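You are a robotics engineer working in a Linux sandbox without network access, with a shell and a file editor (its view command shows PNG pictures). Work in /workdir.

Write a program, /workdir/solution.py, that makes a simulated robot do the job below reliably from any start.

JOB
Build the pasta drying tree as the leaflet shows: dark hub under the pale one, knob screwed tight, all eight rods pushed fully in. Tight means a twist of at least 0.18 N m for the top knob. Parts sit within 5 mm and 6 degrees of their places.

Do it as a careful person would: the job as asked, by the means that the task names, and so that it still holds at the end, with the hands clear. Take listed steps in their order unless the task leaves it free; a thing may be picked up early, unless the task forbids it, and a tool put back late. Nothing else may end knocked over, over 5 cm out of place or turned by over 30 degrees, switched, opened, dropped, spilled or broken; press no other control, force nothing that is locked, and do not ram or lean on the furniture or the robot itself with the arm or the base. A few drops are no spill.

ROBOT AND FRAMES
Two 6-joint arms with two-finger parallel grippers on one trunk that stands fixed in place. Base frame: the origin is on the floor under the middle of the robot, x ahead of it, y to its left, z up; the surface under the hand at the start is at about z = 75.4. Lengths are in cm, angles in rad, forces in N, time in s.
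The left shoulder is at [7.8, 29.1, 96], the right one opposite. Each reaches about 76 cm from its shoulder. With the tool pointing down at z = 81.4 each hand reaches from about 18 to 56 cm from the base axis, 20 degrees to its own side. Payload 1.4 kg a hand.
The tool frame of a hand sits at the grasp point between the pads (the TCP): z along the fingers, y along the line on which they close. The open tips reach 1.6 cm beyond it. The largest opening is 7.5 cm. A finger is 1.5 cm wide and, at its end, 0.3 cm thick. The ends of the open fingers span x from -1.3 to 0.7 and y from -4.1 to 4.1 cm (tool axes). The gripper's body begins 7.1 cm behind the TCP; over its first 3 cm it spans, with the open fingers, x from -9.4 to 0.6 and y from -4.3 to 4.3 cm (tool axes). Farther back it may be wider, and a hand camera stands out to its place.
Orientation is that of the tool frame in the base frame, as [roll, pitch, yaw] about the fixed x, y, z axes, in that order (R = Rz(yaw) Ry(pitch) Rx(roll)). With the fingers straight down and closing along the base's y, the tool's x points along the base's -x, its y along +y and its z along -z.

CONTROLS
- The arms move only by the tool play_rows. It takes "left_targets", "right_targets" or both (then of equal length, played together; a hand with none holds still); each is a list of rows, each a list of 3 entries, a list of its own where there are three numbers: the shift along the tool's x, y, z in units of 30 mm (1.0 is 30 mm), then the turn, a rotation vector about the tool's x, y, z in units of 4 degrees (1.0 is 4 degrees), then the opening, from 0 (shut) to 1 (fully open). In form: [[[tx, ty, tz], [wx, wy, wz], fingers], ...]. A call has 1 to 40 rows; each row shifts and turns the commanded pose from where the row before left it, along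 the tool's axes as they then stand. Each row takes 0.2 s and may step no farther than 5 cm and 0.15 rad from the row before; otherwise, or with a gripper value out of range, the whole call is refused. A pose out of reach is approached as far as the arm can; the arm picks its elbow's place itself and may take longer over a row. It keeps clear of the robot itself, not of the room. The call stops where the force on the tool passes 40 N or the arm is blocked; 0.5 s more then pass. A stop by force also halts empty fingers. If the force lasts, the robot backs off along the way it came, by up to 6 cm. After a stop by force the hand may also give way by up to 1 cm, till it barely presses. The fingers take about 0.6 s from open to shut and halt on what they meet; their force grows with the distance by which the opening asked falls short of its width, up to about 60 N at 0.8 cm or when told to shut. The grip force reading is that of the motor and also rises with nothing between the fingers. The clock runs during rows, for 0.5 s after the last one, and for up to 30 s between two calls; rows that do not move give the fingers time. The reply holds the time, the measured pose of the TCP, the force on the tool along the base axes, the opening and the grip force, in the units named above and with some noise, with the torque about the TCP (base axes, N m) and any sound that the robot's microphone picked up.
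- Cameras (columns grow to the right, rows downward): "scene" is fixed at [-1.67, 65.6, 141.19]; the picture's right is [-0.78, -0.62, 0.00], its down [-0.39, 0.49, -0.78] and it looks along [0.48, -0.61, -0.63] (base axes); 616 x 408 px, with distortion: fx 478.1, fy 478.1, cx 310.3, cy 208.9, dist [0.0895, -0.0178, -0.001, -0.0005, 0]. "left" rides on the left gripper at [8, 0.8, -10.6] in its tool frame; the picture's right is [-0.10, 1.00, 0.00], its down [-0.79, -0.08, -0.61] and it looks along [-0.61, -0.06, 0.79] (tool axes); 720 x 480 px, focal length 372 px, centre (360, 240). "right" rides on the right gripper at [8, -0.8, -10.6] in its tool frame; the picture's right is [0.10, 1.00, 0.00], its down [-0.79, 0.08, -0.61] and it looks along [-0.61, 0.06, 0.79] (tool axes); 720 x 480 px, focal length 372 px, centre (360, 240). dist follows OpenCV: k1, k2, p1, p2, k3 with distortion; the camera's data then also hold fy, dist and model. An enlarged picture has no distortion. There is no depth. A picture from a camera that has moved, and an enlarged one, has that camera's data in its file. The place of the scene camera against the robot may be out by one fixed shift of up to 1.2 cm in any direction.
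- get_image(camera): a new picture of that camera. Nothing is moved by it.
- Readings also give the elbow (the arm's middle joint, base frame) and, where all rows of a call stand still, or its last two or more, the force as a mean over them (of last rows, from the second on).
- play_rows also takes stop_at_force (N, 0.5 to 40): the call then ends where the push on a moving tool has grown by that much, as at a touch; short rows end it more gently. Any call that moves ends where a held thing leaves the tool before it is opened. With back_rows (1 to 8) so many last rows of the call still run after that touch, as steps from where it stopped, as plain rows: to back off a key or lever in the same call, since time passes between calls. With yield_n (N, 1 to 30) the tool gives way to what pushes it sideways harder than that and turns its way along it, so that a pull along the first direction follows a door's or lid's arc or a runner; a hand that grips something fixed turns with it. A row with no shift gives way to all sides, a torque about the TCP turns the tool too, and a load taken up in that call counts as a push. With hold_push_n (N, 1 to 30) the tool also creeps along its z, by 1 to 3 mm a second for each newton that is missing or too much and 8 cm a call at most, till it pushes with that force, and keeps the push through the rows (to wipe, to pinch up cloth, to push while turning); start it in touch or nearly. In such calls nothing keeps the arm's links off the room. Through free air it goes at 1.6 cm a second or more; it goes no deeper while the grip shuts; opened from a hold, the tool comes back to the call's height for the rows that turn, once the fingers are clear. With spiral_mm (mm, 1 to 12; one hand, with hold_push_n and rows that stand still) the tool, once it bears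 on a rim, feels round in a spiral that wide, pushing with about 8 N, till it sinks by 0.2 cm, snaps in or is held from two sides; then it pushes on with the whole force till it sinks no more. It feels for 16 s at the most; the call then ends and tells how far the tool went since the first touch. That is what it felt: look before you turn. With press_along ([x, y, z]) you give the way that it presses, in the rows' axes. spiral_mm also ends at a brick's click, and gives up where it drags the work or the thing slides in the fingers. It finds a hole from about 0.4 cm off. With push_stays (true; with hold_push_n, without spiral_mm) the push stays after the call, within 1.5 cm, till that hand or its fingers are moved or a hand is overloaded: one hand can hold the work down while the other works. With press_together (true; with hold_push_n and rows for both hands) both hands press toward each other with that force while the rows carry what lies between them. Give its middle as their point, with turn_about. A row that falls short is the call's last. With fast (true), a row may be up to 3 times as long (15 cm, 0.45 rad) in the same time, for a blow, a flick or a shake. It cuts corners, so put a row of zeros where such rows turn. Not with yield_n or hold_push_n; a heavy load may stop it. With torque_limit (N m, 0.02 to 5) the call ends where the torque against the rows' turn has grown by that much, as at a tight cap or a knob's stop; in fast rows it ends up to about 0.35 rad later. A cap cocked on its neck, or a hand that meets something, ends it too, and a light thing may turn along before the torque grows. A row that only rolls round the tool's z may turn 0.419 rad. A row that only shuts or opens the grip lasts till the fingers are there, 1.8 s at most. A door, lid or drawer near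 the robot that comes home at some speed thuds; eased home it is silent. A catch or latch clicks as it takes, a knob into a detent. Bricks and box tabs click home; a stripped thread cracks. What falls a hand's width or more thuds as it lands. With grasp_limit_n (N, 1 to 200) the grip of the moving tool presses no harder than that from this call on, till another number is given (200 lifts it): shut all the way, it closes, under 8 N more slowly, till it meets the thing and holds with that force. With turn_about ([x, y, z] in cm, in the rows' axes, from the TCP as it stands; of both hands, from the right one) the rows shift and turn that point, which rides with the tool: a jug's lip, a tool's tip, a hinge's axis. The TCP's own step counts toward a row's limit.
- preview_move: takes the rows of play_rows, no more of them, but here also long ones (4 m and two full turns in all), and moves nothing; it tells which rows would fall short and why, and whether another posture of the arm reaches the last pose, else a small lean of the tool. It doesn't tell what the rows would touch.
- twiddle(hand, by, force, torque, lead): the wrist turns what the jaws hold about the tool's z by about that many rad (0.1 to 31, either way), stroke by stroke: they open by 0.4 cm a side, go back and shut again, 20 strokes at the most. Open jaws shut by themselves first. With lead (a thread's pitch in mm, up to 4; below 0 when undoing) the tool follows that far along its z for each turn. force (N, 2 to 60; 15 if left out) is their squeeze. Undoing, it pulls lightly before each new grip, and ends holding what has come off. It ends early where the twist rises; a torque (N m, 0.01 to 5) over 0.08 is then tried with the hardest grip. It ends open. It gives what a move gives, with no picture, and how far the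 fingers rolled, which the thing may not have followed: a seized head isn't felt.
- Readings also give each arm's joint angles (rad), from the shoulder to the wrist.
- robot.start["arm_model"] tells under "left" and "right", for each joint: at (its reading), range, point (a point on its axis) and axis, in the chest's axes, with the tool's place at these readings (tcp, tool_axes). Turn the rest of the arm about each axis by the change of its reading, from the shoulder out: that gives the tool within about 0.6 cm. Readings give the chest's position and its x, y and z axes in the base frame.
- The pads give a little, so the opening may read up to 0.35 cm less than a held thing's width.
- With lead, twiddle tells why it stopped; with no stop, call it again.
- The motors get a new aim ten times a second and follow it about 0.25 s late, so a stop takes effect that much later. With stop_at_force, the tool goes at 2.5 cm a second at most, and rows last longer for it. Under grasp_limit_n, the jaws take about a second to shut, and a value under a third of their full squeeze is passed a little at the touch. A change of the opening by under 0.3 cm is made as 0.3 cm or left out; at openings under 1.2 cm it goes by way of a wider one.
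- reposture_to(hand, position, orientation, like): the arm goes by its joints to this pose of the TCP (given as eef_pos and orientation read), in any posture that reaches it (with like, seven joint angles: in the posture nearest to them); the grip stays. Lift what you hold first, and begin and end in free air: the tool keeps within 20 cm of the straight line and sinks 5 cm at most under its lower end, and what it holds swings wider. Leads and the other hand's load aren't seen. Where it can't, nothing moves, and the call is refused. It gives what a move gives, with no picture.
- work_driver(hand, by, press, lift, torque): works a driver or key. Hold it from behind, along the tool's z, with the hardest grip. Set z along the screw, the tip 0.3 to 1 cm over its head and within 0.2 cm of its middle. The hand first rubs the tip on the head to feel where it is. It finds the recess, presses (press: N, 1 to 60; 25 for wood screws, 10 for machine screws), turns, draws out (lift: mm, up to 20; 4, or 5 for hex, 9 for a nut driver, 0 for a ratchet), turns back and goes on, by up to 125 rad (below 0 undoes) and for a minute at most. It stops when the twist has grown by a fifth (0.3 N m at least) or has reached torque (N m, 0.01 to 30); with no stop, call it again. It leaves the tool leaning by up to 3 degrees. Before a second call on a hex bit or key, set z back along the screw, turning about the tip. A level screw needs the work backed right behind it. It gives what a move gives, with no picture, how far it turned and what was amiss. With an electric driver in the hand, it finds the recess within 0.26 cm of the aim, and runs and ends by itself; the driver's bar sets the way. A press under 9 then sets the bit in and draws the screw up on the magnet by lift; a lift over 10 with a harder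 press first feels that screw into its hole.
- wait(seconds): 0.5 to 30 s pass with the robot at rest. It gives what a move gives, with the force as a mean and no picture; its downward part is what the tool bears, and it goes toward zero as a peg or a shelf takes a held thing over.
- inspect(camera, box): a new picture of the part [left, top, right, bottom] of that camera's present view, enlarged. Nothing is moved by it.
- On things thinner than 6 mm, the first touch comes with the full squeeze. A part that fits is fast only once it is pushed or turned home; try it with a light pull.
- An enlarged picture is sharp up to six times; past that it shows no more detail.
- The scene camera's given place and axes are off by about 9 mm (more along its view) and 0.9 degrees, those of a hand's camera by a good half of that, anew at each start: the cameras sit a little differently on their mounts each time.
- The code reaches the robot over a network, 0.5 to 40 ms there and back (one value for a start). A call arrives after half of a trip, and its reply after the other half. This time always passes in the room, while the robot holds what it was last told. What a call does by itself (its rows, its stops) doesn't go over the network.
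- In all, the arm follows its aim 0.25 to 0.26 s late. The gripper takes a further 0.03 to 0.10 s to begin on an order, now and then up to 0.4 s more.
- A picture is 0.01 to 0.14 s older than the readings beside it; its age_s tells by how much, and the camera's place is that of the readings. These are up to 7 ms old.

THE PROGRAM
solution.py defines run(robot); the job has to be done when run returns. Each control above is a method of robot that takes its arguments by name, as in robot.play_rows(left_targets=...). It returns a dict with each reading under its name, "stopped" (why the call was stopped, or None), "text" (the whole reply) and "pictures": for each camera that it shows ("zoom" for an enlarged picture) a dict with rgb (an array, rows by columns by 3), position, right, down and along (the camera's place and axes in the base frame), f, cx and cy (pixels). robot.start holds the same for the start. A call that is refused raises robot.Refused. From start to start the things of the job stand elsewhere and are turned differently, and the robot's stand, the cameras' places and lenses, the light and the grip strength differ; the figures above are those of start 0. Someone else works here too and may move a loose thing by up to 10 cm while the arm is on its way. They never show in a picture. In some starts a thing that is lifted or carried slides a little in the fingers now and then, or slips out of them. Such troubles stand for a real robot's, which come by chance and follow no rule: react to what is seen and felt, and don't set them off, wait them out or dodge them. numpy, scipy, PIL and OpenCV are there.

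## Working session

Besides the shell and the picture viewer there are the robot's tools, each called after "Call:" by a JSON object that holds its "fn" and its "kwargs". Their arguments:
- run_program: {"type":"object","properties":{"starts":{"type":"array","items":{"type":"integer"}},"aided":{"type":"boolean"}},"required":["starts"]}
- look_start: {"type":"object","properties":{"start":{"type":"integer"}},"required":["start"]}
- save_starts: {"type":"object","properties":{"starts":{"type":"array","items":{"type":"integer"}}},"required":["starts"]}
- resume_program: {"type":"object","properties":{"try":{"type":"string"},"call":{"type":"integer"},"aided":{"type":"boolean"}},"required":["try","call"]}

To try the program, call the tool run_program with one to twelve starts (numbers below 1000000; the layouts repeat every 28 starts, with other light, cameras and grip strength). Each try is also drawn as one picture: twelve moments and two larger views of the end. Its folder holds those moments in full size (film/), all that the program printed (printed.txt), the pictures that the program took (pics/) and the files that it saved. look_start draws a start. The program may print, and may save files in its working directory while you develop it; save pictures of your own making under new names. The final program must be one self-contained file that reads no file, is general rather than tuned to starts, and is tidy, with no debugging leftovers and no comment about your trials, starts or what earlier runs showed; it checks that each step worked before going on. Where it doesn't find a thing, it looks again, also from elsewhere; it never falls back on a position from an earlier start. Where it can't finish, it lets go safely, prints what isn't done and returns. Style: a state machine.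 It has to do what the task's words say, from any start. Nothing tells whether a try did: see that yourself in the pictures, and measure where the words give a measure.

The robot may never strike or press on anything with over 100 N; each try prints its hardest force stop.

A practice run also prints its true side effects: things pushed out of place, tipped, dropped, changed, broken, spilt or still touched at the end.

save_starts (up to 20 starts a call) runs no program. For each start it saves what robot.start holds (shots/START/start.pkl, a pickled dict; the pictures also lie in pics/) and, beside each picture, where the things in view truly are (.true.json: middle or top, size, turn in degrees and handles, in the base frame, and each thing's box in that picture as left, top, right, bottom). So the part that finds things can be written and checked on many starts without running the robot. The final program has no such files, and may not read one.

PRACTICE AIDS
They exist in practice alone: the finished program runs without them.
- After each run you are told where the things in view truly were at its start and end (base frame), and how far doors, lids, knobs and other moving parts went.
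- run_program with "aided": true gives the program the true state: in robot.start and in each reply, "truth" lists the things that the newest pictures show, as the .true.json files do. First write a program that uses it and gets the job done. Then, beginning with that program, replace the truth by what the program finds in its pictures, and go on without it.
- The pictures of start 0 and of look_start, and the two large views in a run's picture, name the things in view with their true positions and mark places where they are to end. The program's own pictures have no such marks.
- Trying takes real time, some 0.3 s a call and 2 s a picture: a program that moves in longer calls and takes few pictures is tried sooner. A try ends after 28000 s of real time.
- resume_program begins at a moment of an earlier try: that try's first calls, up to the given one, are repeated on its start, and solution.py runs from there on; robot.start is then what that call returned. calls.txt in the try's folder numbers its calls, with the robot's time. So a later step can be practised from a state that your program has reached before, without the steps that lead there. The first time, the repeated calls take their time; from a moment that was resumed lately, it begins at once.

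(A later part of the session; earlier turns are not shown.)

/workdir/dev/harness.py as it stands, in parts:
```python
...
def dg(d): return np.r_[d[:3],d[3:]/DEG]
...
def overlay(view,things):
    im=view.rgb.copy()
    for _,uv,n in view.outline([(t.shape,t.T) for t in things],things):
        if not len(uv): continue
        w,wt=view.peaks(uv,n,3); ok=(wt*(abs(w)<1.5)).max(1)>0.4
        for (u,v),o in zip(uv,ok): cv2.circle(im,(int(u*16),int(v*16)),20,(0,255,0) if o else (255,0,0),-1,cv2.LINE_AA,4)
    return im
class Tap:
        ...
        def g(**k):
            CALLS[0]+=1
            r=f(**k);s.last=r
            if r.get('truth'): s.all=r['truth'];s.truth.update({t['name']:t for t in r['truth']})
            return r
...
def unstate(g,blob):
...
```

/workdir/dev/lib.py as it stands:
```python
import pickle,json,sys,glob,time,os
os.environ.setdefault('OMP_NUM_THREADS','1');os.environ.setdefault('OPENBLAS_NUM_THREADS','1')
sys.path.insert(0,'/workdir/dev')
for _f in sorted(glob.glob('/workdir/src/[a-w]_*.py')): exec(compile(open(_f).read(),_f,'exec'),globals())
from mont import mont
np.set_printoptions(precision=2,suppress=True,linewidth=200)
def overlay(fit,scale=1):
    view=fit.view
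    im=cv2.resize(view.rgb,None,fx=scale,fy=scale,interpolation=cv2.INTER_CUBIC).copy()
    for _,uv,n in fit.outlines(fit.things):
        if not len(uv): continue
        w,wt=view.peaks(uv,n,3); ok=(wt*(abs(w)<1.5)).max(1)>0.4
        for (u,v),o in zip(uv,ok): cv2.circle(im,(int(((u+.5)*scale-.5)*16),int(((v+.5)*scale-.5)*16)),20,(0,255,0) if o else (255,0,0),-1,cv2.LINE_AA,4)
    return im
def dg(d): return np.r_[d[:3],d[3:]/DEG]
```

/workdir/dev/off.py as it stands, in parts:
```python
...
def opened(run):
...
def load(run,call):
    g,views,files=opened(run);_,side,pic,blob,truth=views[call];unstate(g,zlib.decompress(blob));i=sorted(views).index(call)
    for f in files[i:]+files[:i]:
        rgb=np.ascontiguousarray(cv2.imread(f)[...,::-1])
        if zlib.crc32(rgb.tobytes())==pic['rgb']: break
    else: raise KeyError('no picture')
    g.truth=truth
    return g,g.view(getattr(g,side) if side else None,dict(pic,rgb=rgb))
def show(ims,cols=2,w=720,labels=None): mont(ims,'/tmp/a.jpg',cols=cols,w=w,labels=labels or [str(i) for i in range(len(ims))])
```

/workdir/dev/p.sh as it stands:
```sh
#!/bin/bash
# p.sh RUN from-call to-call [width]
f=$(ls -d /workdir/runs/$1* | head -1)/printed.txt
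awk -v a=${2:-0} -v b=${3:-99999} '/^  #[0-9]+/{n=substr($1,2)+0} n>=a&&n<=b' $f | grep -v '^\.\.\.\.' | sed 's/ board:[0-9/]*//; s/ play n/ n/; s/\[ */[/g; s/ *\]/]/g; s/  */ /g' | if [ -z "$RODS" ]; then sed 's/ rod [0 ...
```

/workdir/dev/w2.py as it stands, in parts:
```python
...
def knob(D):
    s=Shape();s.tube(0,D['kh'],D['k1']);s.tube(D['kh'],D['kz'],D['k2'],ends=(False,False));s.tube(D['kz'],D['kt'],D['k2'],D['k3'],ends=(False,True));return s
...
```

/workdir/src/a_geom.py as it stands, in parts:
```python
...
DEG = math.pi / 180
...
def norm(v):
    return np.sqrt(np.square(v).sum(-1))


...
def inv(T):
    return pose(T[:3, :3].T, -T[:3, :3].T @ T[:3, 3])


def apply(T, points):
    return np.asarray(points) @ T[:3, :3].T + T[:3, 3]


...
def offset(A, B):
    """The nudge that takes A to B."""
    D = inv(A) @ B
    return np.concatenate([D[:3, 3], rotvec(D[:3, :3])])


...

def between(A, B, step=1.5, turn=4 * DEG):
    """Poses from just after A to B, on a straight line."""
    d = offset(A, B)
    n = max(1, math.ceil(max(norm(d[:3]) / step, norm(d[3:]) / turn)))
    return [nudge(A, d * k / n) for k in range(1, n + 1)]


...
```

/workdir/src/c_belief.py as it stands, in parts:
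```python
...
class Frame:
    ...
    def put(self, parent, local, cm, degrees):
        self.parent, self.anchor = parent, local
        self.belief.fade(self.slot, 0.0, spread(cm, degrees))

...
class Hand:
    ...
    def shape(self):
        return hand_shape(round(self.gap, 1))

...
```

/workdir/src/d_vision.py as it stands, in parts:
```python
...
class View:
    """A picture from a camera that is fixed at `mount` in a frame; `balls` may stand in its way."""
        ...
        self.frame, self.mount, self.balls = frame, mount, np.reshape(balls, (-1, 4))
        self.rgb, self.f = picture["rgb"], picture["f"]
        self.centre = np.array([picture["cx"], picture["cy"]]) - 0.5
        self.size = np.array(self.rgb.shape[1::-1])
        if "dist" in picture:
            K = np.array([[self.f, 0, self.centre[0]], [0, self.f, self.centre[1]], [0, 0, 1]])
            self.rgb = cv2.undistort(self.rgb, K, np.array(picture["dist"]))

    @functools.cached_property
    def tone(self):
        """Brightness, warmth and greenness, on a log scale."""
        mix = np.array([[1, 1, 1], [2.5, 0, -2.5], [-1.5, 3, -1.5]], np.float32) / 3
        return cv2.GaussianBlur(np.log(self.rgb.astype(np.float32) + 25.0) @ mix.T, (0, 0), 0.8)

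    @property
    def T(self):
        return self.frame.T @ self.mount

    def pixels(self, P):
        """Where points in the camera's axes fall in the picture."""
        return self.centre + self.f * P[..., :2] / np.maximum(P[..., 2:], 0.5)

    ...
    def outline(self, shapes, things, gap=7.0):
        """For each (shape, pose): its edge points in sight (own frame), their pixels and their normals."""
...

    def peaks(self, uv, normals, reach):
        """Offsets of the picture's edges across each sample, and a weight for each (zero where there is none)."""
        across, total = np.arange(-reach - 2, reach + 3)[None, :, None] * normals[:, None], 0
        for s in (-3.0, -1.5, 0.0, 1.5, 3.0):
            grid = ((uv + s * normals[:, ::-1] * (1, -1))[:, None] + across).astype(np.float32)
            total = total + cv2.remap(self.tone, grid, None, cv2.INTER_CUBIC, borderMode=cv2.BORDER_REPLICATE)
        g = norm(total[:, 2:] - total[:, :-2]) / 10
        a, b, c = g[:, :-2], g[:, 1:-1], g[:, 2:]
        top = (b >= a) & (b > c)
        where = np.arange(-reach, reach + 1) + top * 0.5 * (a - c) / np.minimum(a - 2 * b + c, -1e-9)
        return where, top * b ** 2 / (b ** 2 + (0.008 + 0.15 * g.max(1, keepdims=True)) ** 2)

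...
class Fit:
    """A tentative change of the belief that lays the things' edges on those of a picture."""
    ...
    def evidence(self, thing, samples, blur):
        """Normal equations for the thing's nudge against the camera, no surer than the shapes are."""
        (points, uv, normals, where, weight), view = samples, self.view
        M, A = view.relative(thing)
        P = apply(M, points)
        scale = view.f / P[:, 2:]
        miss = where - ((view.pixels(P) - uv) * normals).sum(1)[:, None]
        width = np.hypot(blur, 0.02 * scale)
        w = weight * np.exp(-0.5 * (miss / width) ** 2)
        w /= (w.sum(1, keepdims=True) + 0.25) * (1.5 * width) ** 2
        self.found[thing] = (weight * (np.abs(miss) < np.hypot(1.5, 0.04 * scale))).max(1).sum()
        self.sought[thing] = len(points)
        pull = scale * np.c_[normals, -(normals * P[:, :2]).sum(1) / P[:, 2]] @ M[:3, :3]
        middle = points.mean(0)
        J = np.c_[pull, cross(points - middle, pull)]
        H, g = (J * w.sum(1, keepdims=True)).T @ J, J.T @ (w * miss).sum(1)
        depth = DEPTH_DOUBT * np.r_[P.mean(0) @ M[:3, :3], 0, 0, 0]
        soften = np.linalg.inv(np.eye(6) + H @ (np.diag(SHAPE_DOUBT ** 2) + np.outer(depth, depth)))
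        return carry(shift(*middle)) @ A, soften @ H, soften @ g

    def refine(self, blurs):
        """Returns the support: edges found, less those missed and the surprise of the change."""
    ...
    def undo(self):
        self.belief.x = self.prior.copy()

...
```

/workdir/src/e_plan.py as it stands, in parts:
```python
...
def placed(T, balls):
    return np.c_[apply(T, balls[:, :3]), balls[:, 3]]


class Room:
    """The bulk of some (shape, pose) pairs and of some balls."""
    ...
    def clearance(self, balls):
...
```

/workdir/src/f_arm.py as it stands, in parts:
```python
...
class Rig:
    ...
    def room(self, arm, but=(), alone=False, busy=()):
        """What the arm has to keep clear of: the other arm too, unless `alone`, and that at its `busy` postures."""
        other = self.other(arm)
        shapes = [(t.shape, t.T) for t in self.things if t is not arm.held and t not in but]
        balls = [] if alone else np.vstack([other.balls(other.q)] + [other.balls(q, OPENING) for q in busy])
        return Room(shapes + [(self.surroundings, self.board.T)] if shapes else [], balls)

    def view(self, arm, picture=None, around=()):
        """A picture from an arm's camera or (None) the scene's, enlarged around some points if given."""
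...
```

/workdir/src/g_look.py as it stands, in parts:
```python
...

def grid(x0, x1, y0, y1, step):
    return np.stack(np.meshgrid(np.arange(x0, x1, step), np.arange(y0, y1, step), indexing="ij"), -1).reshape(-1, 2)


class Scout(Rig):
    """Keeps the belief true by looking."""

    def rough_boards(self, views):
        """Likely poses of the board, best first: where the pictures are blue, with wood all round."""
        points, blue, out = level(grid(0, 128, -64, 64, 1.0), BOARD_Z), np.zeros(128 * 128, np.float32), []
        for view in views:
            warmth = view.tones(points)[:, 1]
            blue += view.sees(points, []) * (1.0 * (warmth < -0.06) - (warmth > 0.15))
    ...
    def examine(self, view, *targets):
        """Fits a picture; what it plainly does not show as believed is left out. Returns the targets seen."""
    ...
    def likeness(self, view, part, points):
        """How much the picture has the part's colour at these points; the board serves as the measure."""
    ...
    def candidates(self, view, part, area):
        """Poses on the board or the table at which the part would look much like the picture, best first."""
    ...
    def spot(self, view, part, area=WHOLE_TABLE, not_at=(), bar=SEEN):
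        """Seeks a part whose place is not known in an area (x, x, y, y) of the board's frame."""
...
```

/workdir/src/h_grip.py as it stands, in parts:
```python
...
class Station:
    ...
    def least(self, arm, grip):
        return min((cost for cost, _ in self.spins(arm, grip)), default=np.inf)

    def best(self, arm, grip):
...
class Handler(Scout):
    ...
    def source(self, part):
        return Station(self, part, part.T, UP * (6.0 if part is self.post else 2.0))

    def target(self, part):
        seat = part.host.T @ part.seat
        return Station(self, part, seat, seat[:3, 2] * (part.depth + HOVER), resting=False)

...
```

View /tmp/a.jpg

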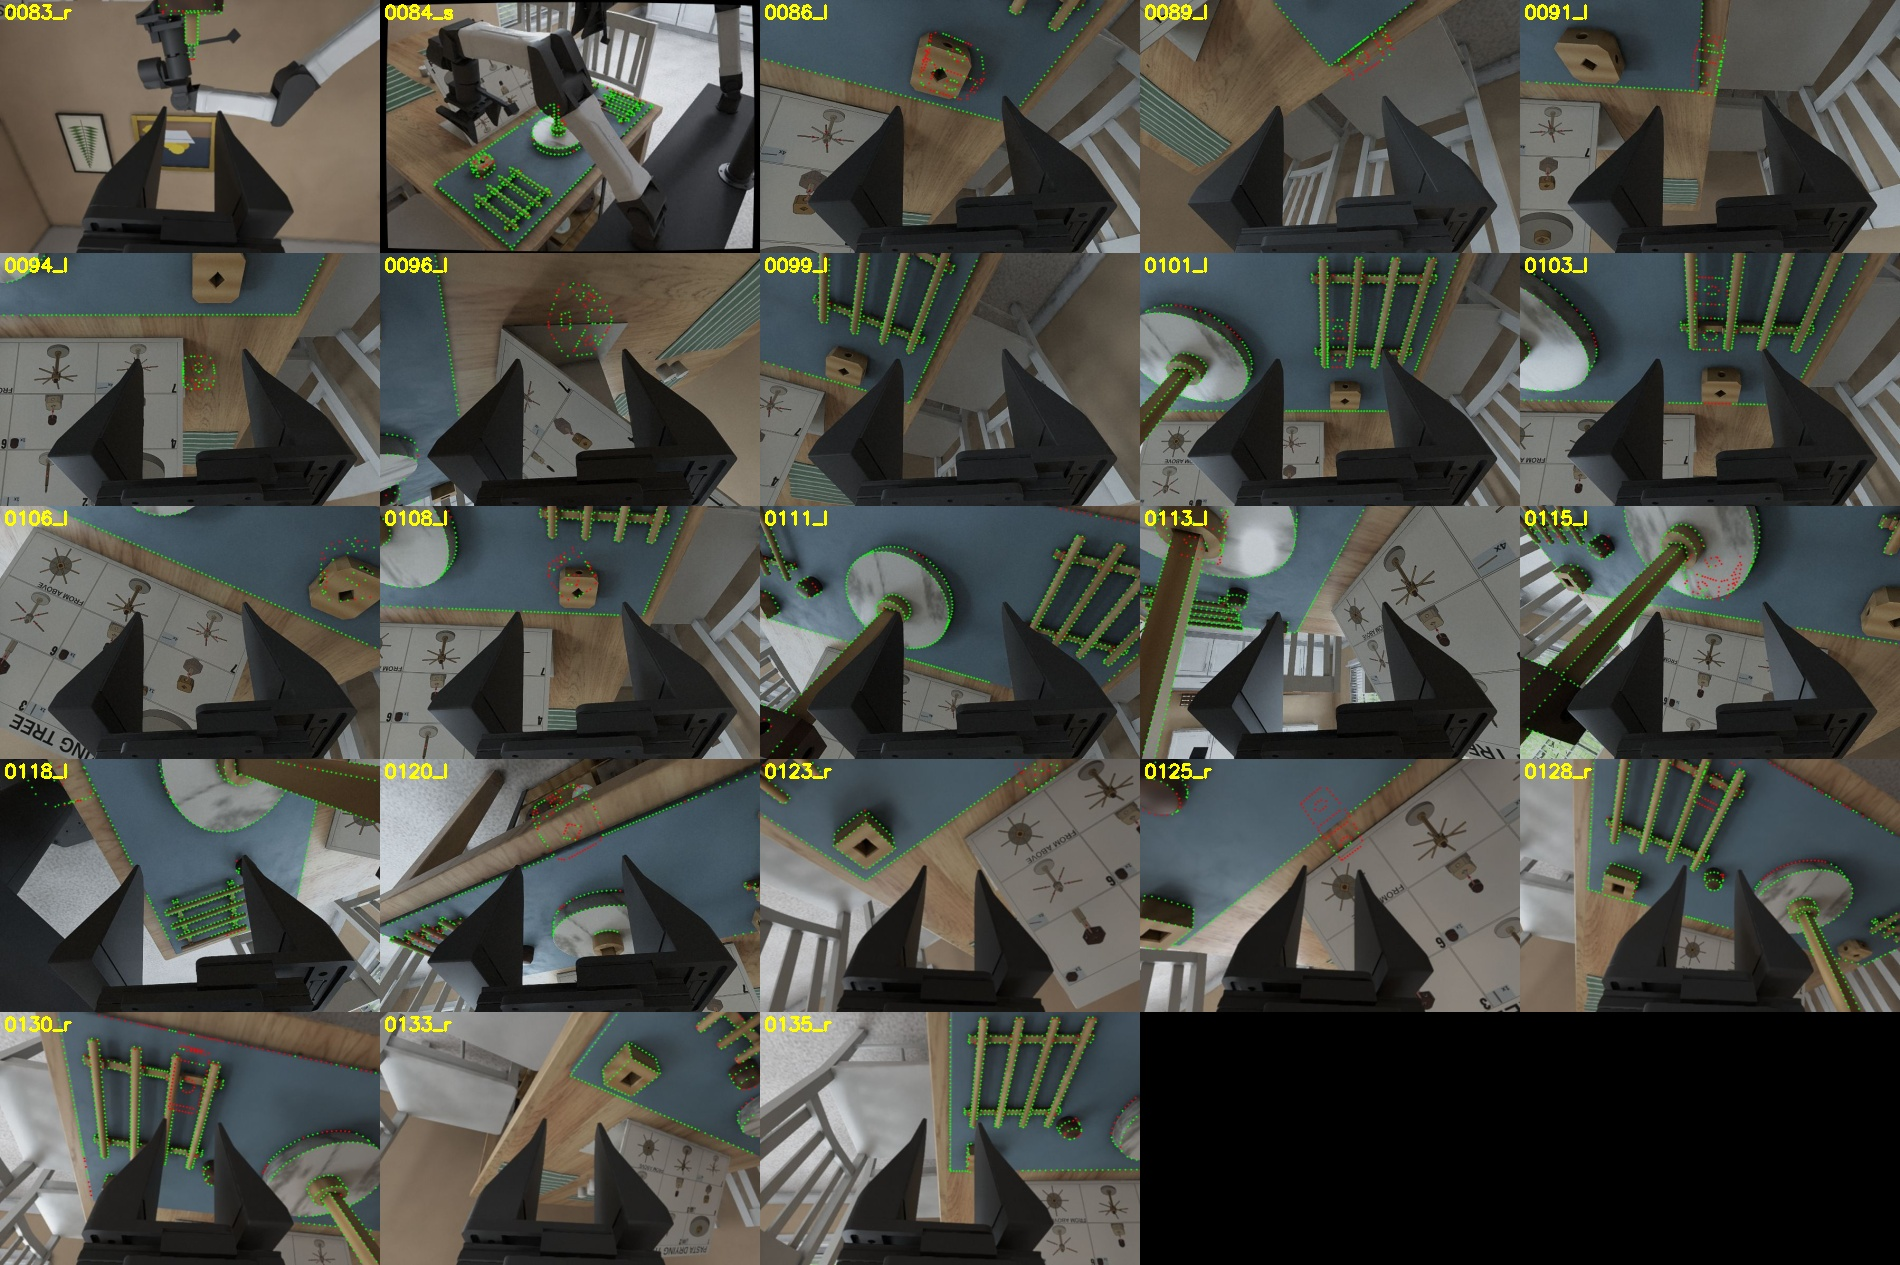

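```bash
cd /workdir; cat > dev/t8.py <<'E'
from off import *
run=sys.argv[1];ims=[];labels=[]
for arg in sys.argv[2:]:
    c,n=arg.split(':');g,v=load(run,int(c));p=[p for p in g.parts if p.name.startswith(n)][0]
    x,y,_=apply(p.local,p.kind.middle);area=(x-3,x+3,y-3,y+3);print(c,x,y,[t for t in g.truth or [] if n in t['name']]);p.anchor=None
    cs=g.candidates(v,p,area);print(len(cs))
    for T in cs[:8]:
        p.put(g.board,T,0.5,12*p.kind.turns);others=[t for t in g.things if t is not p];f=Fit(g.belief,v,[p],others);f.refine((4,2.5,1.5,1))
        balls=placed(p.T,p.shape.balls);room=Room([(t.shape,t.T) for t in others])
        print(dg(offset(np.eye(4),T)),f.found.get(p),f.sought.get(p),round(f.cost),room.clearance(balls).round(2),g.likeness(v,p,balls[:,:3]).mean().round(2),dg(offset(np.eye(4),p.local)));f.undo()
    p.anchor=None;print(g.spot(v,p,area));ims.append(overlay(v,g.things));labels.append(c)
show(ims,cols=min(3,len(ims)),w=600,labels=labels)
E
python3 dev/t8.py 015_start0 82:pale 87:pale | cut -c1-250
```

```text
82 9.518138841615027 25.32891810873137 [{'name': 'pale hub', 'centre': [56.5, 33.3, 78.0], 'size': [5.6, 5.6, 2.8], 'yaw': -90.0, 'tilt': 0, 'foot_top_z': [76.6, 79.4]}]
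102
[  7.32  26.33   2.8  -69.28  69.28  69.28] 121.14115 241 0 -0.24 0.63 [  7.43  26.35   2.57 -69.72  68.94  70.14]
[ 8.12 25.53  1.4   0.    0.   20.  ] 92.22844 203 1 -0.44 0.61 [ 8.35 25.45  1.03 -1.71 -1.5  19.26]
[ 8.12 25.13  1.4   0.    0.   80.  ] 89.458145 207 0 -0.19 0.61 [ 8.2  25.23  1.22  0.03  0.48 81.08]
[   6.92   25.53    2.8  -119.27   15.7   119.27] 112.77705 271 0 0.16 0.66 [   6.85   25.54    2.97 -121.09   13.9   119.2 ]
[ 8.92 24.73  2.8   0.   90.    0.  ] 91.33176 215 0 -0.12 0.65 [ 8.92 24.77  2.69  0.64 90.53 -0.06]
[ 8.12 25.13  1.4   0.    0.    0.  ] 115.87094 230 0 -0.09 0.54 [ 8.11 25.27  1.4  -0.86  2.88  2.18]
[  6.92  25.13   2.8  -11.77  89.44  11.77] 94.56613 217 0 -0.3 0.63 [  7.07  25.1    2.51 -11.16  89.93  10.97]
[  7.32  23.93   2.8  -58.11  75.73  58.11] 111.274284 265 0 0.01 0.62 [  7.33  23.97   2.81 -59.01  74.29  59.98]
False
87 8.139541081548604 26.219622233454515 [{'name': 'pale hub', 'centre': [56.5, 33.3, 78.0], 'size': [5.6, 5.6, 2.8], 'yaw': -90.0, 'tilt': 0, 'foot_top_z': [76.6, 79.4]}]
102
[10.74 25.22  1.4   0.    0.    0.  ] 102.27231 182 0 -0.15 0.55 [10.74 25.24  1.31 -0.29  2.29  0.5 ]
[ 6.74 25.22  2.8   0.   90.    0.  ] 132.81131 230 0 -0.17 0.58 [ 6.79 25.23  2.64 -0.39 89.94  0.03]
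[ 7.54 25.22  1.4   0.    0.    0.  ] 121.9426 232 0 -0.0 0.48 [ 7.51 25.22  1.43 -0.27  1.1   0.5 ]
[10.74 25.22  2.8   0.   90.    0.  ] 93.30664 189 0 -0.04 0.63 [10.73 25.25  2.77 -1.06 89.22  0.26]
[  9.14  26.02   2.8  -69.28  69.28  69.28] 114.475815 219 0 -0.32 0.68 [  9.2   26.04   2.53 -67.85  70.19  71.06]
[10.74 25.22  1.4   0.    0.   10.  ] 50.50767 127 0 -0.11 0.58 [10.79 25.27  1.32 -0.56 -0.93  6.01]
[ 8.34 25.62  1.4   0.    0.   40.  ] 67.758415 156 2 -0.74 0.59 [ 8.72 25.77  0.8   3.2  -3.01 40.11]
[10.74 25.22  1.4   0.    0.   80.  ] 75.12524 177 0 -0.04 0.57 [10.71 25.25  1.43  2.46 -1.83 87.15]
False
```

View /tmp/a.jpg

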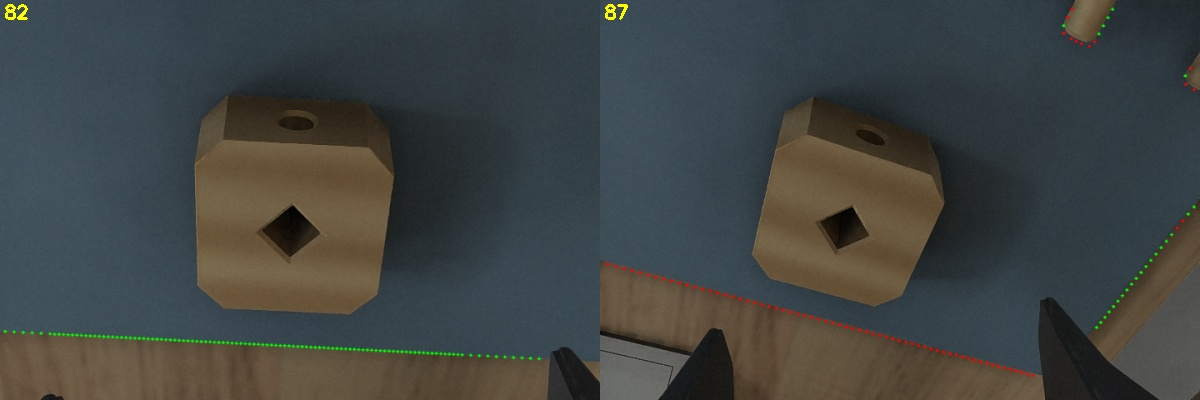

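```bash
cd /workdir; cat > dev/t9.py <<'E'
from off import *
rng=np.random.default_rng(0);rows=[]
def grads(view,uv,normals,reach):
    across, total = np.arange(-reach - 2, reach + 3)[None, :, None] * normals[:, None], 0
    for s in (-3.0, -1.5, 0.0, 1.5, 3.0):
        grid = ((uv + s * normals[:, ::-1] * (1, -1))[:, None] + across).astype(np.float32)
        total = total + cv2.remap(view.tone, grid, None, cv2.INTER_CUBIC, borderMode=cv2.BORDER_REPLICATE)
    return norm(total[:, 2:] - total[:, :-2]) / 10
for run in sys.argv[1:]:
    g,views,_=opened(run)
    for c in sorted(views)[3:]:
        g,v=load(run,c)
        if run=='015_start0' and c>77: break
        held=[a.held for a in g.arms if a.held];g.examine(v,*held)
        uv=rng.uniform((10,10),v.size-10,(200,2));grain=np.median(grads(v,uv,np.tile([1.,0],(200,1)),3))
        for t,(pts,uv,n) in zip(g.things,v.outline([(t.shape,t.T) for t in g.things],g.things)):
            if len(uv)<25 or t is g.board: continue
            scale=v.f/apply(inv(v.T)@t.T,pts)[:,2:]
            for true in (1,0):
                a=rng.uniform(0,6.28);d=0 if true else np.array([np.cos(a),np.sin(a)])*max(10,.8*scale.mean())
                rows.append((true,t.name[:4],grain,grads(v,uv+d,n,5),scale,run,c))
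pickle.dump(rows,open('/tmp/rows.pkl','wb'))
E
python3 dev/t9.py 015_start0 015_start18 015_start24 015_start26; cat > /tmp/e.py <<'E'
import pickle,numpy as np
np.set_printoptions(precision=2,suppress=True,linewidth=200)
rows=pickle.load(open('/tmp/rows.pkl','rb'));print(len(rows),np.percentile([r[2] for r in rows],[5,25,50,75,95])*1000)
def share(r,f0,kg,km,tol,pw):
    _,_,grain,g,scale=r[:5];a,b,c=g[:,:-2],g[:,1:-1],g[:,2:];top=(b>=a)&(b>c)
    where=np.arange(-5,6)+top*.5*(a-c)/np.minimum(a-2*b+c,-1e-9)
    w=top*b**pw/(b**pw+(f0+kg*grain+km*g.max(1,keepdims=True))**pw)
    return (w*(abs(where)<np.hypot(tol,.04*scale))).max(1).mean()
for P in [(.008,0,.15,1.5,2),(.008,0,.15,1.0,2),(0.002,2,.15,1.2,2),(.002,2,.15,1.2,4),(.002,1.5,.2,1.2,4),(.002,2.5,.2,1.2,4),(.002,2,.3,1.2,4),(.002,2,.3,.8,4),(.002,3,.1,1.2,4),(.015,0,.15,1.2,4)]:
    s=np.array([share(r,*P) for r in rows]);t=np.array([r[0] for r in rows])==1;nm=np.array([r[1] for r in rows])
    print(P,'true',np.percentile(s[t],[2,5,15,50]),'chance',np.percentile(s[~t],[50,85,95,98]),"d' %.2f"%((s[t].mean()-s[~t].mean())/np.sqrt((s[t].var()+s[~t].var())/2)),{n:(round(float(np.median(s[t&(nm==n)])),2),round(float(np.median(s[~t&(nm==n)])),2)) for n in ('dark','pale','knob','post')})
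E
python3 /tmp/e.py
```

```text
354 [2.55 3.48 3.99 4.79 6.48]
(0.008, 0, 0.15, 1.5, 2) true [0.51 0.61 0.78 0.89] chance [0.32 0.44 0.64 0.87] d' 3.58 {'dark': (0.89, 0.32), 'pale': (0.86, 0.35), 'knob': (0.52, 0.33), 'post': (0.92, 0.32)}
(0.008, 0, 0.15, 1.0, 2) true [0.47 0.52 0.65 0.87] chance [0.26 0.37 0.57 0.65] d' 3.73 {'dark': (0.88, 0.28), 'pale': (0.85, 0.32), 'knob': (0.48, 0.3), 'post': (0.9, 0.26)}
(0.002, 2, 0.15, 1.2, 2) true [0.45 0.54 0.69 0.86] chance [0.25 0.37 0.62 0.75] d' 3.67 {'dark': (0.86, 0.25), 'pale': (0.84, 0.29), 'knob': (0.45, 0.25), 'post': (0.91, 0.24)}
(0.002, 2, 0.15, 1.2, 4) true [0.48 0.56 0.74 0.91] chance [0.23 0.39 0.66 0.79] d' 3.64 {'dark': (0.91, 0.2), 'pale': (0.89, 0.26), 'knob': (0.48, 0.22), 'post': (0.95, 0.21)}
(0.002, 1.5, 0.2, 1.2, 4) true [0.48 0.56 0.73 0.9 ] chance [0.24 0.39 0.64 0.78] d' 3.64 {'dark': (0.91, 0.22), 'pale': (0.89, 0.28), 'knob': (0.49, 0.24), 'post': (0.94, 0.23)}
(0.002, 2.5, 0.2, 1.2, 4) true [0.45 0.56 0.72 0.89] chance [0.18 0.36 0.62 0.78] d' 3.72 {'dark': (0.89, 0.16), 'pale': (0.86, 0.22), 'knob': (0.42, 0.18), 'post': (0.94, 0.16)}
(0.002, 2, 0.3, 1.2, 4) true [0.44 0.55 0.69 0.86] chance [0.18 0.32 0.6  0.75] d' 3.78 {'dark': (0.86, 0.16), 'pale': (0.83, 0.21), 'knob': (0.41, 0.19), 'post': (0.92, 0.16)}
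(0.002, 2, 0.3, 0.8, 4) true [0.4  0.49 0.6  0.85] chance [0.15 0.24 0.5  0.6 ] d' 3.99 {'dark': (0.86, 0.14), 'pale': (0.82, 0.18), 'knob': (0.37, 0.17), 'post': (0.9, 0.15)}
(0.002, 3, 0.1, 1.2, 4) true [0.45 0.56 0.74 0.91] chance [0.19 0.39 0.67 0.79] d' 3.63 {'dark': (0.91, 0.17), 'pale': (0.88, 0.23), 'knob': (0.43, 0.18), 'post': (0.96, 0.16)}
(0.015, 0, 0.15, 1.2, 4) true [0.45 0.56 0.73 0.9 ] chance [0.17 0.37 0.63 0.78] d' 3.69 {'dark': (0.9, 0.17), 'pale': (0.86, 0.23), 'knob': (0.45, 0.2), 'post': (0.95, 0.12)}
```

```bash
cd /workdir; python3 - <<'E'
p='src/d_vision.py';s=open(p).read()
a=s.index('    def peaks(self');b=s.index('    @functools.cached_property\n    def response')
s=s[:a]+'''    def slopes(self, uv, normals, reach):
        """How steeply the picture changes across each sample, at each offset within reach."""
        across, total = np.arange(-reach - 2, reach + 3)[None, :, None] * normals[:, None], 0
        for s in (-3.0, -1.5, 0.0, 1.5, 3.0):
            cells = ((uv + s * normals[:, ::-1] * (1, -1))[:, None] + across).astype(np.float32)
            total = total + cv2.remap(self.tone, cells, None, cv2.INTER_CUBIC, borderMode=cv2.BORDER_REPLICATE)
        return norm(total[:, 2:] - total[:, :-2]) / 10

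    @functools.cached_property
    def grain(self):
        uv = grid(0.05, 1, 0.05, 1, 0.07) * self.size
        return np.median(self.slopes(uv, np.tile([1.0, 0.0], (len(uv), 1)), 3))

    def peaks(self, uv, normals, reach):
        """Offsets of the picture's edges across each sample, and a weight for each (zero where there is none)."""
        g = self.slopes(uv, normals, reach)
        a, b, c = g[:, :-2], g[:, 1:-1], g[:, 2:]
        top = (b >= a) & (b > c)
        where = np.arange(-reach, reach + 1) + top * 0.5 * (a - c) / np.minimum(a - 2 * b + c, -1e-9)
        floor = 0.002 + 2.3 * self.grain + 0.17 * g.max(1, keepdims=True)
        return where, top * b ** 4 / (b ** 4 + floor ** 4)

    def shrunk(self, f):
        """The same view at no more than that focal length."""
        k = min(1.0, f / self.f)
        rgb = cv2.resize(self.rgb, None, fx=k, fy=k, interpolation=cv2.INTER_AREA)
        cx, cy = k * (self.centre + 0.5)
        return View(dict(rgb=rgb, f=k * self.f, cx=cx, cy=cy), self.frame, self.mount, self.balls)

'''+s[b:]
s=s.replace("np.hypot(1.5, 0.04 * scale)","np.hypot(1.2, 0.04 * scale)")
open(p,'w').write(s)
p='src/g_look.py';s=open(p).read()
a=s.index('def grid(');b=s.index('class Scout')
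G=s[a:b];s=s[:a]+s[b:]
open(p,'w').write(s)
p='src/a_geom.py';s=open(p).read()
s=s.replace("def between(",G+"def between(")
open(p,'w').write(s)
E
dev/p.sh 015_start18 100 200 200 | head -40; dev/p.sh 015_start26 36 200 200 | tail -16;  dev/p.sh 015_start24 46 200 200 | grep -v '^ *File\|~~'
```

```text
 #100 t174.5 L n5 p[41.91 4.02 103.97] lag[-0.01 0.62 0.06 1.05 0.09 0.02] F[-2.9 1.6 0.5] M[-0.01 -0.05 -0.01] g5.55 60 
 #101 t176.0 L n5 p[41.85 4.11 103.9] lag[-0.26 1.23 0.19 2.2 -0.16 0.01] F[-3.6 2.8 -0.2] M[-0.08 -0.04 0.] g5.55 60 
 #102 t177.5 L n5 p[41.88 4.03 103.95] lag[-0.2 1.41 0.99 3.12 -0.06 0.06] F[3.8 -2.5 7.8] M[0. 0.1 0.] g5.55 60 
pushed [-0.08 -0.02 -0.15 -0.26 -0.12 -0.06]
 #103 t178.4 L n1 p[41.94 3.97 104.02] lag[-0.16 0.25 -0.37 0.44 -0.11 -0.12] F[-4.3 3.7 -2.6] M[0. -0.06 -0.08] g5.55 61 
 #104 t179.4 L n1 p[41.93 3.98 104.01] lag[-0.14 0.28 -0.41 0.45 -0.13 -0.11] F[-0.3 0.8 0.2] M[-0.01 -0.07 -0.04] g7.45 0 
 #105 t180.7 L n4 p[39.67 5.99 107.14] lag[-0.21 -0.09 -1.08 0.76 -0.25 -0.4] F[-0.6 1.1 -4.] M[-0.04 -0.09 0.] g7.45 0 
 #106 look left f372 hand[0.04 0.07 -0.03 -0.12 0.02 -0.1] post:18/21 dark hub:77/85 pale hub:101/119 knob:10/17 | pale hub[-0.08 0.02 -0.05 -0.45 -0.13 0.11]
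 #107 look right f1127 hand[0. 0.03 -0.01 0. -0. -0.01] post:20/23 dark hub:110/120 pale hub:176/199 | pale hub[0.01 -0.07 -0. 0.13 -0.05 0.]
seat [-0.01 -0.01 -0.05 -0.13 -0.09 -0.04]
 #108 t182.5 L wait n0 p[39.71 6.08 107.16] lag[-0.19 -0.08 -1.08 0.76 -0.25 -0.4] F[0.3 0.2 -1.1] M[-0.03 -0.01 0.08] g7.45 0 {'seconds': 0.5} 
 #108 t182.5 R wait n0 p[32.42 -4.83 110.82] lag[0.25 -0.14 0.02 -0.12 0.58 0.1] F[1.2 0.6 1.4] M[-0.01 0.04 0.05] g3.7 0 {'seconds': 0.5} 
SNAP p call 108 clock 182.5
 #109 t186.1 R n15 p[49.02 -21.27 85.76] lag[-0.16 0.78 -0.5 0.38 0.1 0.28] F[-1.4 0. -0.4] M[0.02 0.02 0.01] g3.7 0 
 #110 look right f372 hand[0.09 0.13 0.01 -0.12 -0.21 0.17] knob:10/60 | 
False False
 #112 look left f372 hand[0.01 -0. -0.03 0.01 -0.01 -0.] post:17/20 dark hub:79/85 pale hub:101/119 | 
 #112 look left f372 hand[0.01 0. -0.02 0. -0.01 0.01] post:17/20 dark hub:79/85 pale hub:101/119 knob:9/11 | knob[0. -0. 0.02 0.96 0.37 -0.01]
 #113 t189.8 R n6 p[49.67 -13.02 86.39] lag[0.35 0.36 -0.25 0.24 -0.03 -0.03] F[-12.9 -4.4 -1.5] M[-0.03 -0.09 -0.08] g3.7 0 
 #114 look right f372 hand[0.03 -0.08 0.08 0.22 -0.2 -0.] base:45/49 knob:28/54 | 
 #115 look right f815 hand[0.02 0.01 0.01 0.04 0.15 -0.08] knob:82/98 | knob[0.03 0. -0.05 0.04 0.07 -0.08]
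Traceback (most recent call last):
 File "solution.py", line 1731, in run
 try: experiment(Tap(robot))
 ~~~~~~~~~~^^^^^^^^^^^^
 File "solution.py", line 1767, in experiment
 a=fetch(g,k);present(g,a,k,0);snapshot(g,'abovek')
 File "solution.py", line 1748, in fetch
 if hold is None: c,(hold,stop)=g.detour(p,g.holds(p),src)
 ^^^^^^^^^^^
TypeError: cannot unpack non-iterable NoneType object
wall 420 cpu 25 calls 115
 #41 t75.5 R wait n0 p[37.54 -1.35 93.28] lag[-0.4 -0.47 -0.04 0.65 -0.63 -0.37] F[2.6 2.4 -0.4] M[0. 0.04 -0.07] g3.72 0 {'seconds': 0.5} 
SNAP post call 41 clock 75.5
Traceback (most recent call last):
 File "solution.py", line 1731, in run
 try: experiment(Tap(robot))
 ~~~~~~~~~~^^^^^^^^^^^^
 File "solution.py", line 1765, in experiment
 for h in g.hubs: seat(g,h,0);snapshot(g,h.name[0])
 ~~~~^^^^^^^
 File "solution.py", line 1759, in seat
 a=fetch(g,p);present(g,a,p,dip);h=g.push_home(a,p,4.5);print('pushed',dg(p.error));assert h<.3
 File "solution.py", line 1748, in fetch
 if hold is None: c,(hold,stop)=g.detour(p,g.holds(p),src)
 ^^^^^^^^^^^
TypeError: cannot unpack non-iterable NoneType object
wall 164 cpu 18 calls 41
 #46 t91.8 L n19 p[64.15 25.9 81.64] lag[-0.21 0.84 -0.78 -0.23 0.23 0.28] F[5.7 0.3 -0.6] M[0.02 0.13 -0.07] g7.49 0 
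 #47 look left f372 hand[0.63 -0.45 0.11 0.04 1.33 0.21] dark hub:67/84 pale hub:85/104 | dark hub[0.41 0.36 0.33 1.66 -0.79 0.31]
 #48 t96.3 L n18 p[67.23 25.69 78.05] lag[-0.11 0.04 0.19 -0.15 -0. 0.03] F[-9.6 1. 1.] M[0.03 -0.07 -0.04] g7.49 0 
 #49 t97.7 L n1 p[67.27 25.71 78.08] lag[-0.03 0.05 0.16 -0.02 0.05 0.02] F[1.1 -0.4 0.5] M[-0.01 0.13 -0.03] g5.54 51 {'grasp_limit_n': 200} 
 #50 t98.8 L n3 p[67.27 25.72 79.85] lag[-0.02 -0.71 -0.39 0.19 0.05 0.02] F[-1.1 0. 0.1] M[0.01 -0.06 -0.02] g5.54 51 
 #51 look left f372 hand[0.17 -0.01 -0.01 0.08 0.21 -0.17] dark hub:116/132 pale hub:83/93 | dark hub[0.09 -0. 0.17 -0.12 -0.05 -0.12]
 #52 t104.1 R n21 p[27.31 -31.31 100.85] lag[-0.36 0.21 -0.14 0.01 -0.33 -0.48] F[-1.4 2.3 -2.6] M[-0.01 -0.09 -0.08] g3.71 0 
 #53 t109.7 L n25 p[47.56 13.45 81.67] lag[0.07 0.49 -0.15 0.14 0.84 -0.16] F[-0.1 -0.8 0.4] M[-0.09 0.04 0.04] g5.54 50 
 #54 look left f372 hand[-0.36 0.29 -0.32 -0.15 0.3 -1.21] base:90/97 dark hub:112/138 | dark hub[-0.04 -0.01 -0.02 -0.04 -0.04 -0.16]
 #55 t113.6 L n16 p[47.32 13.2 79.83] lag[-0.14 -0.13 -0.16 -0. 0.35 0.19] F[4. -4.4 -4.3] M[-0.01 -0.04 0.01] g5.54 51 
 #56 t114.7 L n3 p[47.51 13.33 79.45] lag[-0.22 0.46 -0.2 -0.4 0.24 -0.05] F[-2.4 1.8 0.4] M[0.07 0.05 -0.03] g5.54 51 
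 #57 t115.4 L n1 p[47.51 13.32 79.49] lag[-0.1 0.08 -0.08 0.02 -0.01 0.1] F[0.1 -1. -0.7] M[0.01 0.06 0.] g5.54 51 
 #58 t116.3 L n1 p[47.49 13.34 79.45] lag[-0.09 0.07 -0.21 0.13 -0.01 0.18] F[1.5 -1.7 0.5] M[0.01 -0.02 0.] g7.49 0 
 #59 t117.7 L n4 p[45.25 11.51 82.66] lag[0.2 0.1 -0.95 0.56 0.26 0.59] F[0.1 -1.1 -1.4] M[-0.03 -0.04 -0.06] g7.49 0 
plan dark hub 0.5069557276437042 left None 0.1072445309999992
 #60 t118.5 L n1 p[45.25 11.5 82.64] lag[0.2 0.08 -0.97 0.65 0.26 0.62] F[-0.1 -0.7 -0.7] M[-0.05 0. -0.02] g7.49 0 
 #61 t125.7 L n33 p[47.55 13.5 84.43] lag[0.13 0.81 -0.59 -0.14 -0.14 0.15] F[0.6 -0.7 1.6] M[0.07 0.03 -0.06] g7.49 0 
 #62 look left f372 hand[0.15 0.24 0.1 -0.21 -0.8 -0.78] base:111/128 post:9/11 dark hub:84/103 | dark hub[-0.06 -0.41 0.18 0.9 1.58 0.72]
 #63 t130.3 L n18 p[48.26 13.69 79.85] lag[0.05 0.1 0.1 -0.16 0.05 0.06] F[7.1 -2.4 -0.3] M[-0.02 0.07 0.07] g7.49 0 
 #64 t131.7 L n1 p[48.24 13.72 79.81] lag[0.1 0.02 0.13 -0.23 0.1 -0.01] F[0.2 -0.3 1.] M[-0.02 0.03 -0.03] g5.54 51 {'grasp_limit_n': 200} 
 #65 t132.8 L n3 p[48.08 13.86 81.67] lag[0.21 -0.23 -0.91 0.46 0.1 -0.02] F[-0.6 0.2 -2.3] M[-0.01 0. 0.01] g5.54 51 
 #66 look left f372 hand[0.16 -0.07 0.02 0.08 -0.09 0.09] base:105/125 dark hub:107/122 | dark hub[-0.05 0.03 0.08 0.07 -0.12 -0.39]
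 #67 t135.6 L n26 p[53.1 15.53 92.66] lag[19.38 -9.67 20.84 -81.59 27.66 -36.76] F[-1.4 0. 0.8] M[-0.01 -0.03 0.04] g0.0 39 stopped in row 7 (left hand): the held thing left the tool; the commanded po
 #68 t136.3 L repo n0 p[53.09 15.54 92.67] lag[0.02 0.05 -0.07 0.04 -0.03 0.01] F[-0.5 -0.1 -0.2] M[-0.02 -0.04 0.] g0.0 39 
Traceback (most recent call last):
<run_path>.Trouble: a move was cut short: stopped in row 7 (left hand): the held thing left the tool; the commanded pose is now the measured one
wall 281 cpu 24 calls 68
```

```bash
cd /workdir; cat >> dev/off.py <<'E'
def snap(run,tag):
    g,_,_=opened(run);unstate(g,open(glob.glob(f'/workdir/runs/{run}*')[0]+f'/snap_{tag}.pkl','rb').read());return g
E
cat > dev/t10.py <<'E'
from off import *
def why(g,p):
    src,tg=g.source(p),g.target(p);print(p.name,dg(offset(np.eye(4),p.local)),[ (a.belief.x[a.joints][:6]/DEG) for a in g.arms])
    for a in g.arms:
        for st,n in ((src,'src'),(tg,'tgt')):
            print(a.side,n,' '.join(f"{round(math.degrees(math.atan2(gr[0,2],-gr[2,2])))}:{st.least(a,gr):.1f}/{st.best(a,gr)[0]:.1f}" for _,gr in p.kind.grips if st.least(a,gr)<np.inf))
g=snap('015_start26','post');why(g,g.hubs[0])
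g,v=load('015_start18',115);g.spot(v,g.knob);why(g,g.knob)
E
python3 dev/t10.py
```

```text
dark hub [10.43 22.95  0.99 -0.52 -0.4  -1.55] [array([-0.38, -0.36,  0.48,  1.01, -0.35,  4.93]), array([ 0.38, -0.3 , -0.1 ,  1.25,  0.74, -2.43])]
left src -69:0.5/inf -66:0.3/inf -63:0.3/inf -60:0.2/inf -57:0.2/inf -54:0.2/inf -51:0.2/inf -48:0.2/inf -45:0.1/inf -42:0.1/inf -39:0.1/inf -36:0.1/inf -33:0.1/inf -30:0.1/inf -27:0.1/inf -24:0.1/inf -21:0.1/inf -18:0.1/inf -15:0.1/inf -12:0.1/inf -9:0.1/inf -6:0.1/inf -3:0.1/inf 0:0.1/inf 3:0.1/inf 6:0.1/inf 9:0.1/inf 12:0.1/inf 15:0.1/inf 18:0.1/inf 21:0.1/inf 24:0.1/inf 27:0.1/inf 30:0.1/inf 33:0.1/inf 36:0.1/inf 39:0.1/inf 42:0.1/inf 45:0.1/inf 48:0.1/inf 51:0.1/inf 54:0.1/inf 57:0.2/inf 60:0.2/inf 63:0.2/inf 66:0.4/inf 69:1.0/inf
left tgt -90:0.4/1.1 -87:0.4/1.1 -84:0.6/inf -54:1.1/1.2 -51:0.9/1.0 -48:0.8/0.9 -45:0.8/0.9 -42:0.7/0.8 -39:0.7/0.8 -36:0.7/0.8 -33:0.8/0.9 -30:0.8/0.9 -27:0.9/inf -24:1.0/inf -21:1.1/inf 12:1.2/inf 15:0.6/inf 18:0.4/inf 21:0.3/inf 24:0.2/inf 27:0.2/inf 30:0.2/inf 33:0.1/inf 36:0.1/0.8 39:0.1/0.5 42:0.1/0.4 45:0.1/0.3 48:0.1/0.3 51:0.1/0.2 54:0.1/0.2 57:0.1/0.3 60:0.2/0.3 63:0.2/0.3 66:0.2/0.3 69:0.2/0.4 72:0.2/0.4 75:0.2/0.5 78:0.3/0.5 81:0.3/0.7 84:0.3/0.8 87:0.4/1.0 90:0.4/1.1
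right src -90:0.2/inf -87:0.2/inf -84:0.2/inf -81:0.2/inf -78:0.3/inf -75:0.9/inf 63:0.5/inf 66:0.3/inf 69:0.2/inf 72:0.2/inf 75:0.2/inf 78:0.2/inf 81:0.2/inf 84:0.2/inf 87:0.2/inf 90:0.2/inf
right tgt -90:0.4/1.3 -87:0.4/1.3 -84:0.4/inf 21:0.6/inf 24:0.4/inf 27:0.3/inf 30:0.2/inf 33:0.2/inf 36:0.2/inf 39:0.1/inf 42:0.1/0.7 45:0.1/0.4 48:0.1/0.3 51:0.1/0.3 54:0.1/0.2 57:0.2/0.3 60:0.2/0.3 63:0.2/0.3 66:0.2/0.3 69:0.2/0.4 72:0.2/0.4 75:0.3/0.5 78:0.3/0.6 81:0.3/0.7 84:0.4/0.9 87:0.4/1.1 90:0.4/1.3
knob [  7.97 -17.01   0.43   0.02 177.57   2.1 ] [array([-1.08, -0.08,  0.35,  3.33, -0.21, -4.93]), array([ 0.48,  0.04,  0.46, -0.88, -1.17,  0.34])]
left src -150:0.4/inf -144:0.2/inf -138:0.1/inf -132:0.1/inf -126:0.1/inf -120:0.1/inf -114:0.1/inf -108:0.1/inf -102:0.2/inf -96:0.2/inf -90:0.3/inf -84:0.7/inf 120:0.7/inf 126:0.5/inf 132:0.8/inf
left tgt -72:1.1/inf -66:0.5/inf -60:0.3/inf -54:0.3/1.6 -48:0.4/1.1 -42:0.5/1.0 -36:0.7/1.0 -30:0.7/inf -24:0.8/inf 24:0.6/inf 30:0.2/inf 36:0.1/0.3 42:0.1/0.3 48:0.1/0.3 54:0.1/0.2 60:0.1/0.2 66:0.1/0.2 72:0.1/0.2 78:0.1/0.2 84:0.1/0.2 90:0.1/0.2 96:0.1/0.3 102:0.2/0.4 108:0.9/inf
right src -180:0.1/inf -174:0.1/inf -168:0.1/inf -162:0.1/inf -156:0.1/inf -150:0.1/inf -144:0.1/inf -138:0.1/inf -132:0.1/inf -126:0.1/inf -120:0.1/inf -114:0.1/inf -108:0.2/inf -102:0.3/inf -96:0.8/inf 108:0.9/inf 114:0.5/inf 120:0.3/inf 126:0.2/inf 132:0.2/inf 138:0.2/inf 144:0.1/inf 150:0.1/inf 156:0.1/inf 162:0.1/inf 168:0.1/inf 174:0.1/inf
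right tgt -72:0.8/inf -66:0.4/inf -60:0.3/inf -54:0.3/1.5 -48:0.6/1.1 -42:0.7/inf -36:0.8/inf 36:0.3/inf 42:0.1/0.4 48:0.1/0.3 54:0.1/0.3 60:0.1/0.2 66:0.1/0.2 72:0.1/0.2 78:0.1/0.2 84:0.1/0.2 90:0.1/0.2 96:0.1/0.3 102:0.2/0.4 108:0.4/1.3
```

```bash
cd /workdir; cat > /tmp/k.py <<'E'
import sys;sys.path.insert(0,'/workdir/dev')
from off import *
ims=[]
for run,c in [('015_start18',115),('015_start18',114),('015_start0',125),('015_start0',9)]:
    g,v=load(run,c);P=apply(inv(v.T),g.knob.T[:3,3]);uv=v.pixels(P);r=3.2*v.f/P[2]
    M=np.array([[240/r,0,240-uv[0]*240/r],[0,240/r,240-uv[1]*240/r]]);im=cv2.warpAffine(v.rgb,M,(480,480),flags=cv2.INTER_CUBIC)
    ims.append((255*(im/255)**.55).astype(np.uint8))
show(ims,4,480)
E
python3 /tmp/k.py; ls runs/002_start1/pics runs/004_start0/pics runs/005_start16/pics | head -80
```

```text
runs/002_start1/pics:
000_left.json
000_left.png
000_right.json
000_right.png
000_scene.json
000_scene.png

runs/004_start0/pics:
000_left.json
000_left.png
000_right.json
000_right.png
000_scene.json
000_scene.png
001_zoom.json
001_zoom.png
002_zoom.json
002_zoom.png
003_zoom.json
003_zoom.png
004_zoom.json
004_zoom.png
005_zoom.json
005_zoom.png
006_zoom.json
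006_zoom.png
007_zoom.json
007_zoom.png
008_zoom.json
008_zoom.png
009_zoom.json
009_zoom.png
010_zoom.json
010_zoom.png
011_zoom.json
011_zoom.png

runs/005_start16/pics:
000_left.json
000_left.png
000_right.json
000_right.png
000_scene.json
000_scene.png
065_left.json
065_left.png
```

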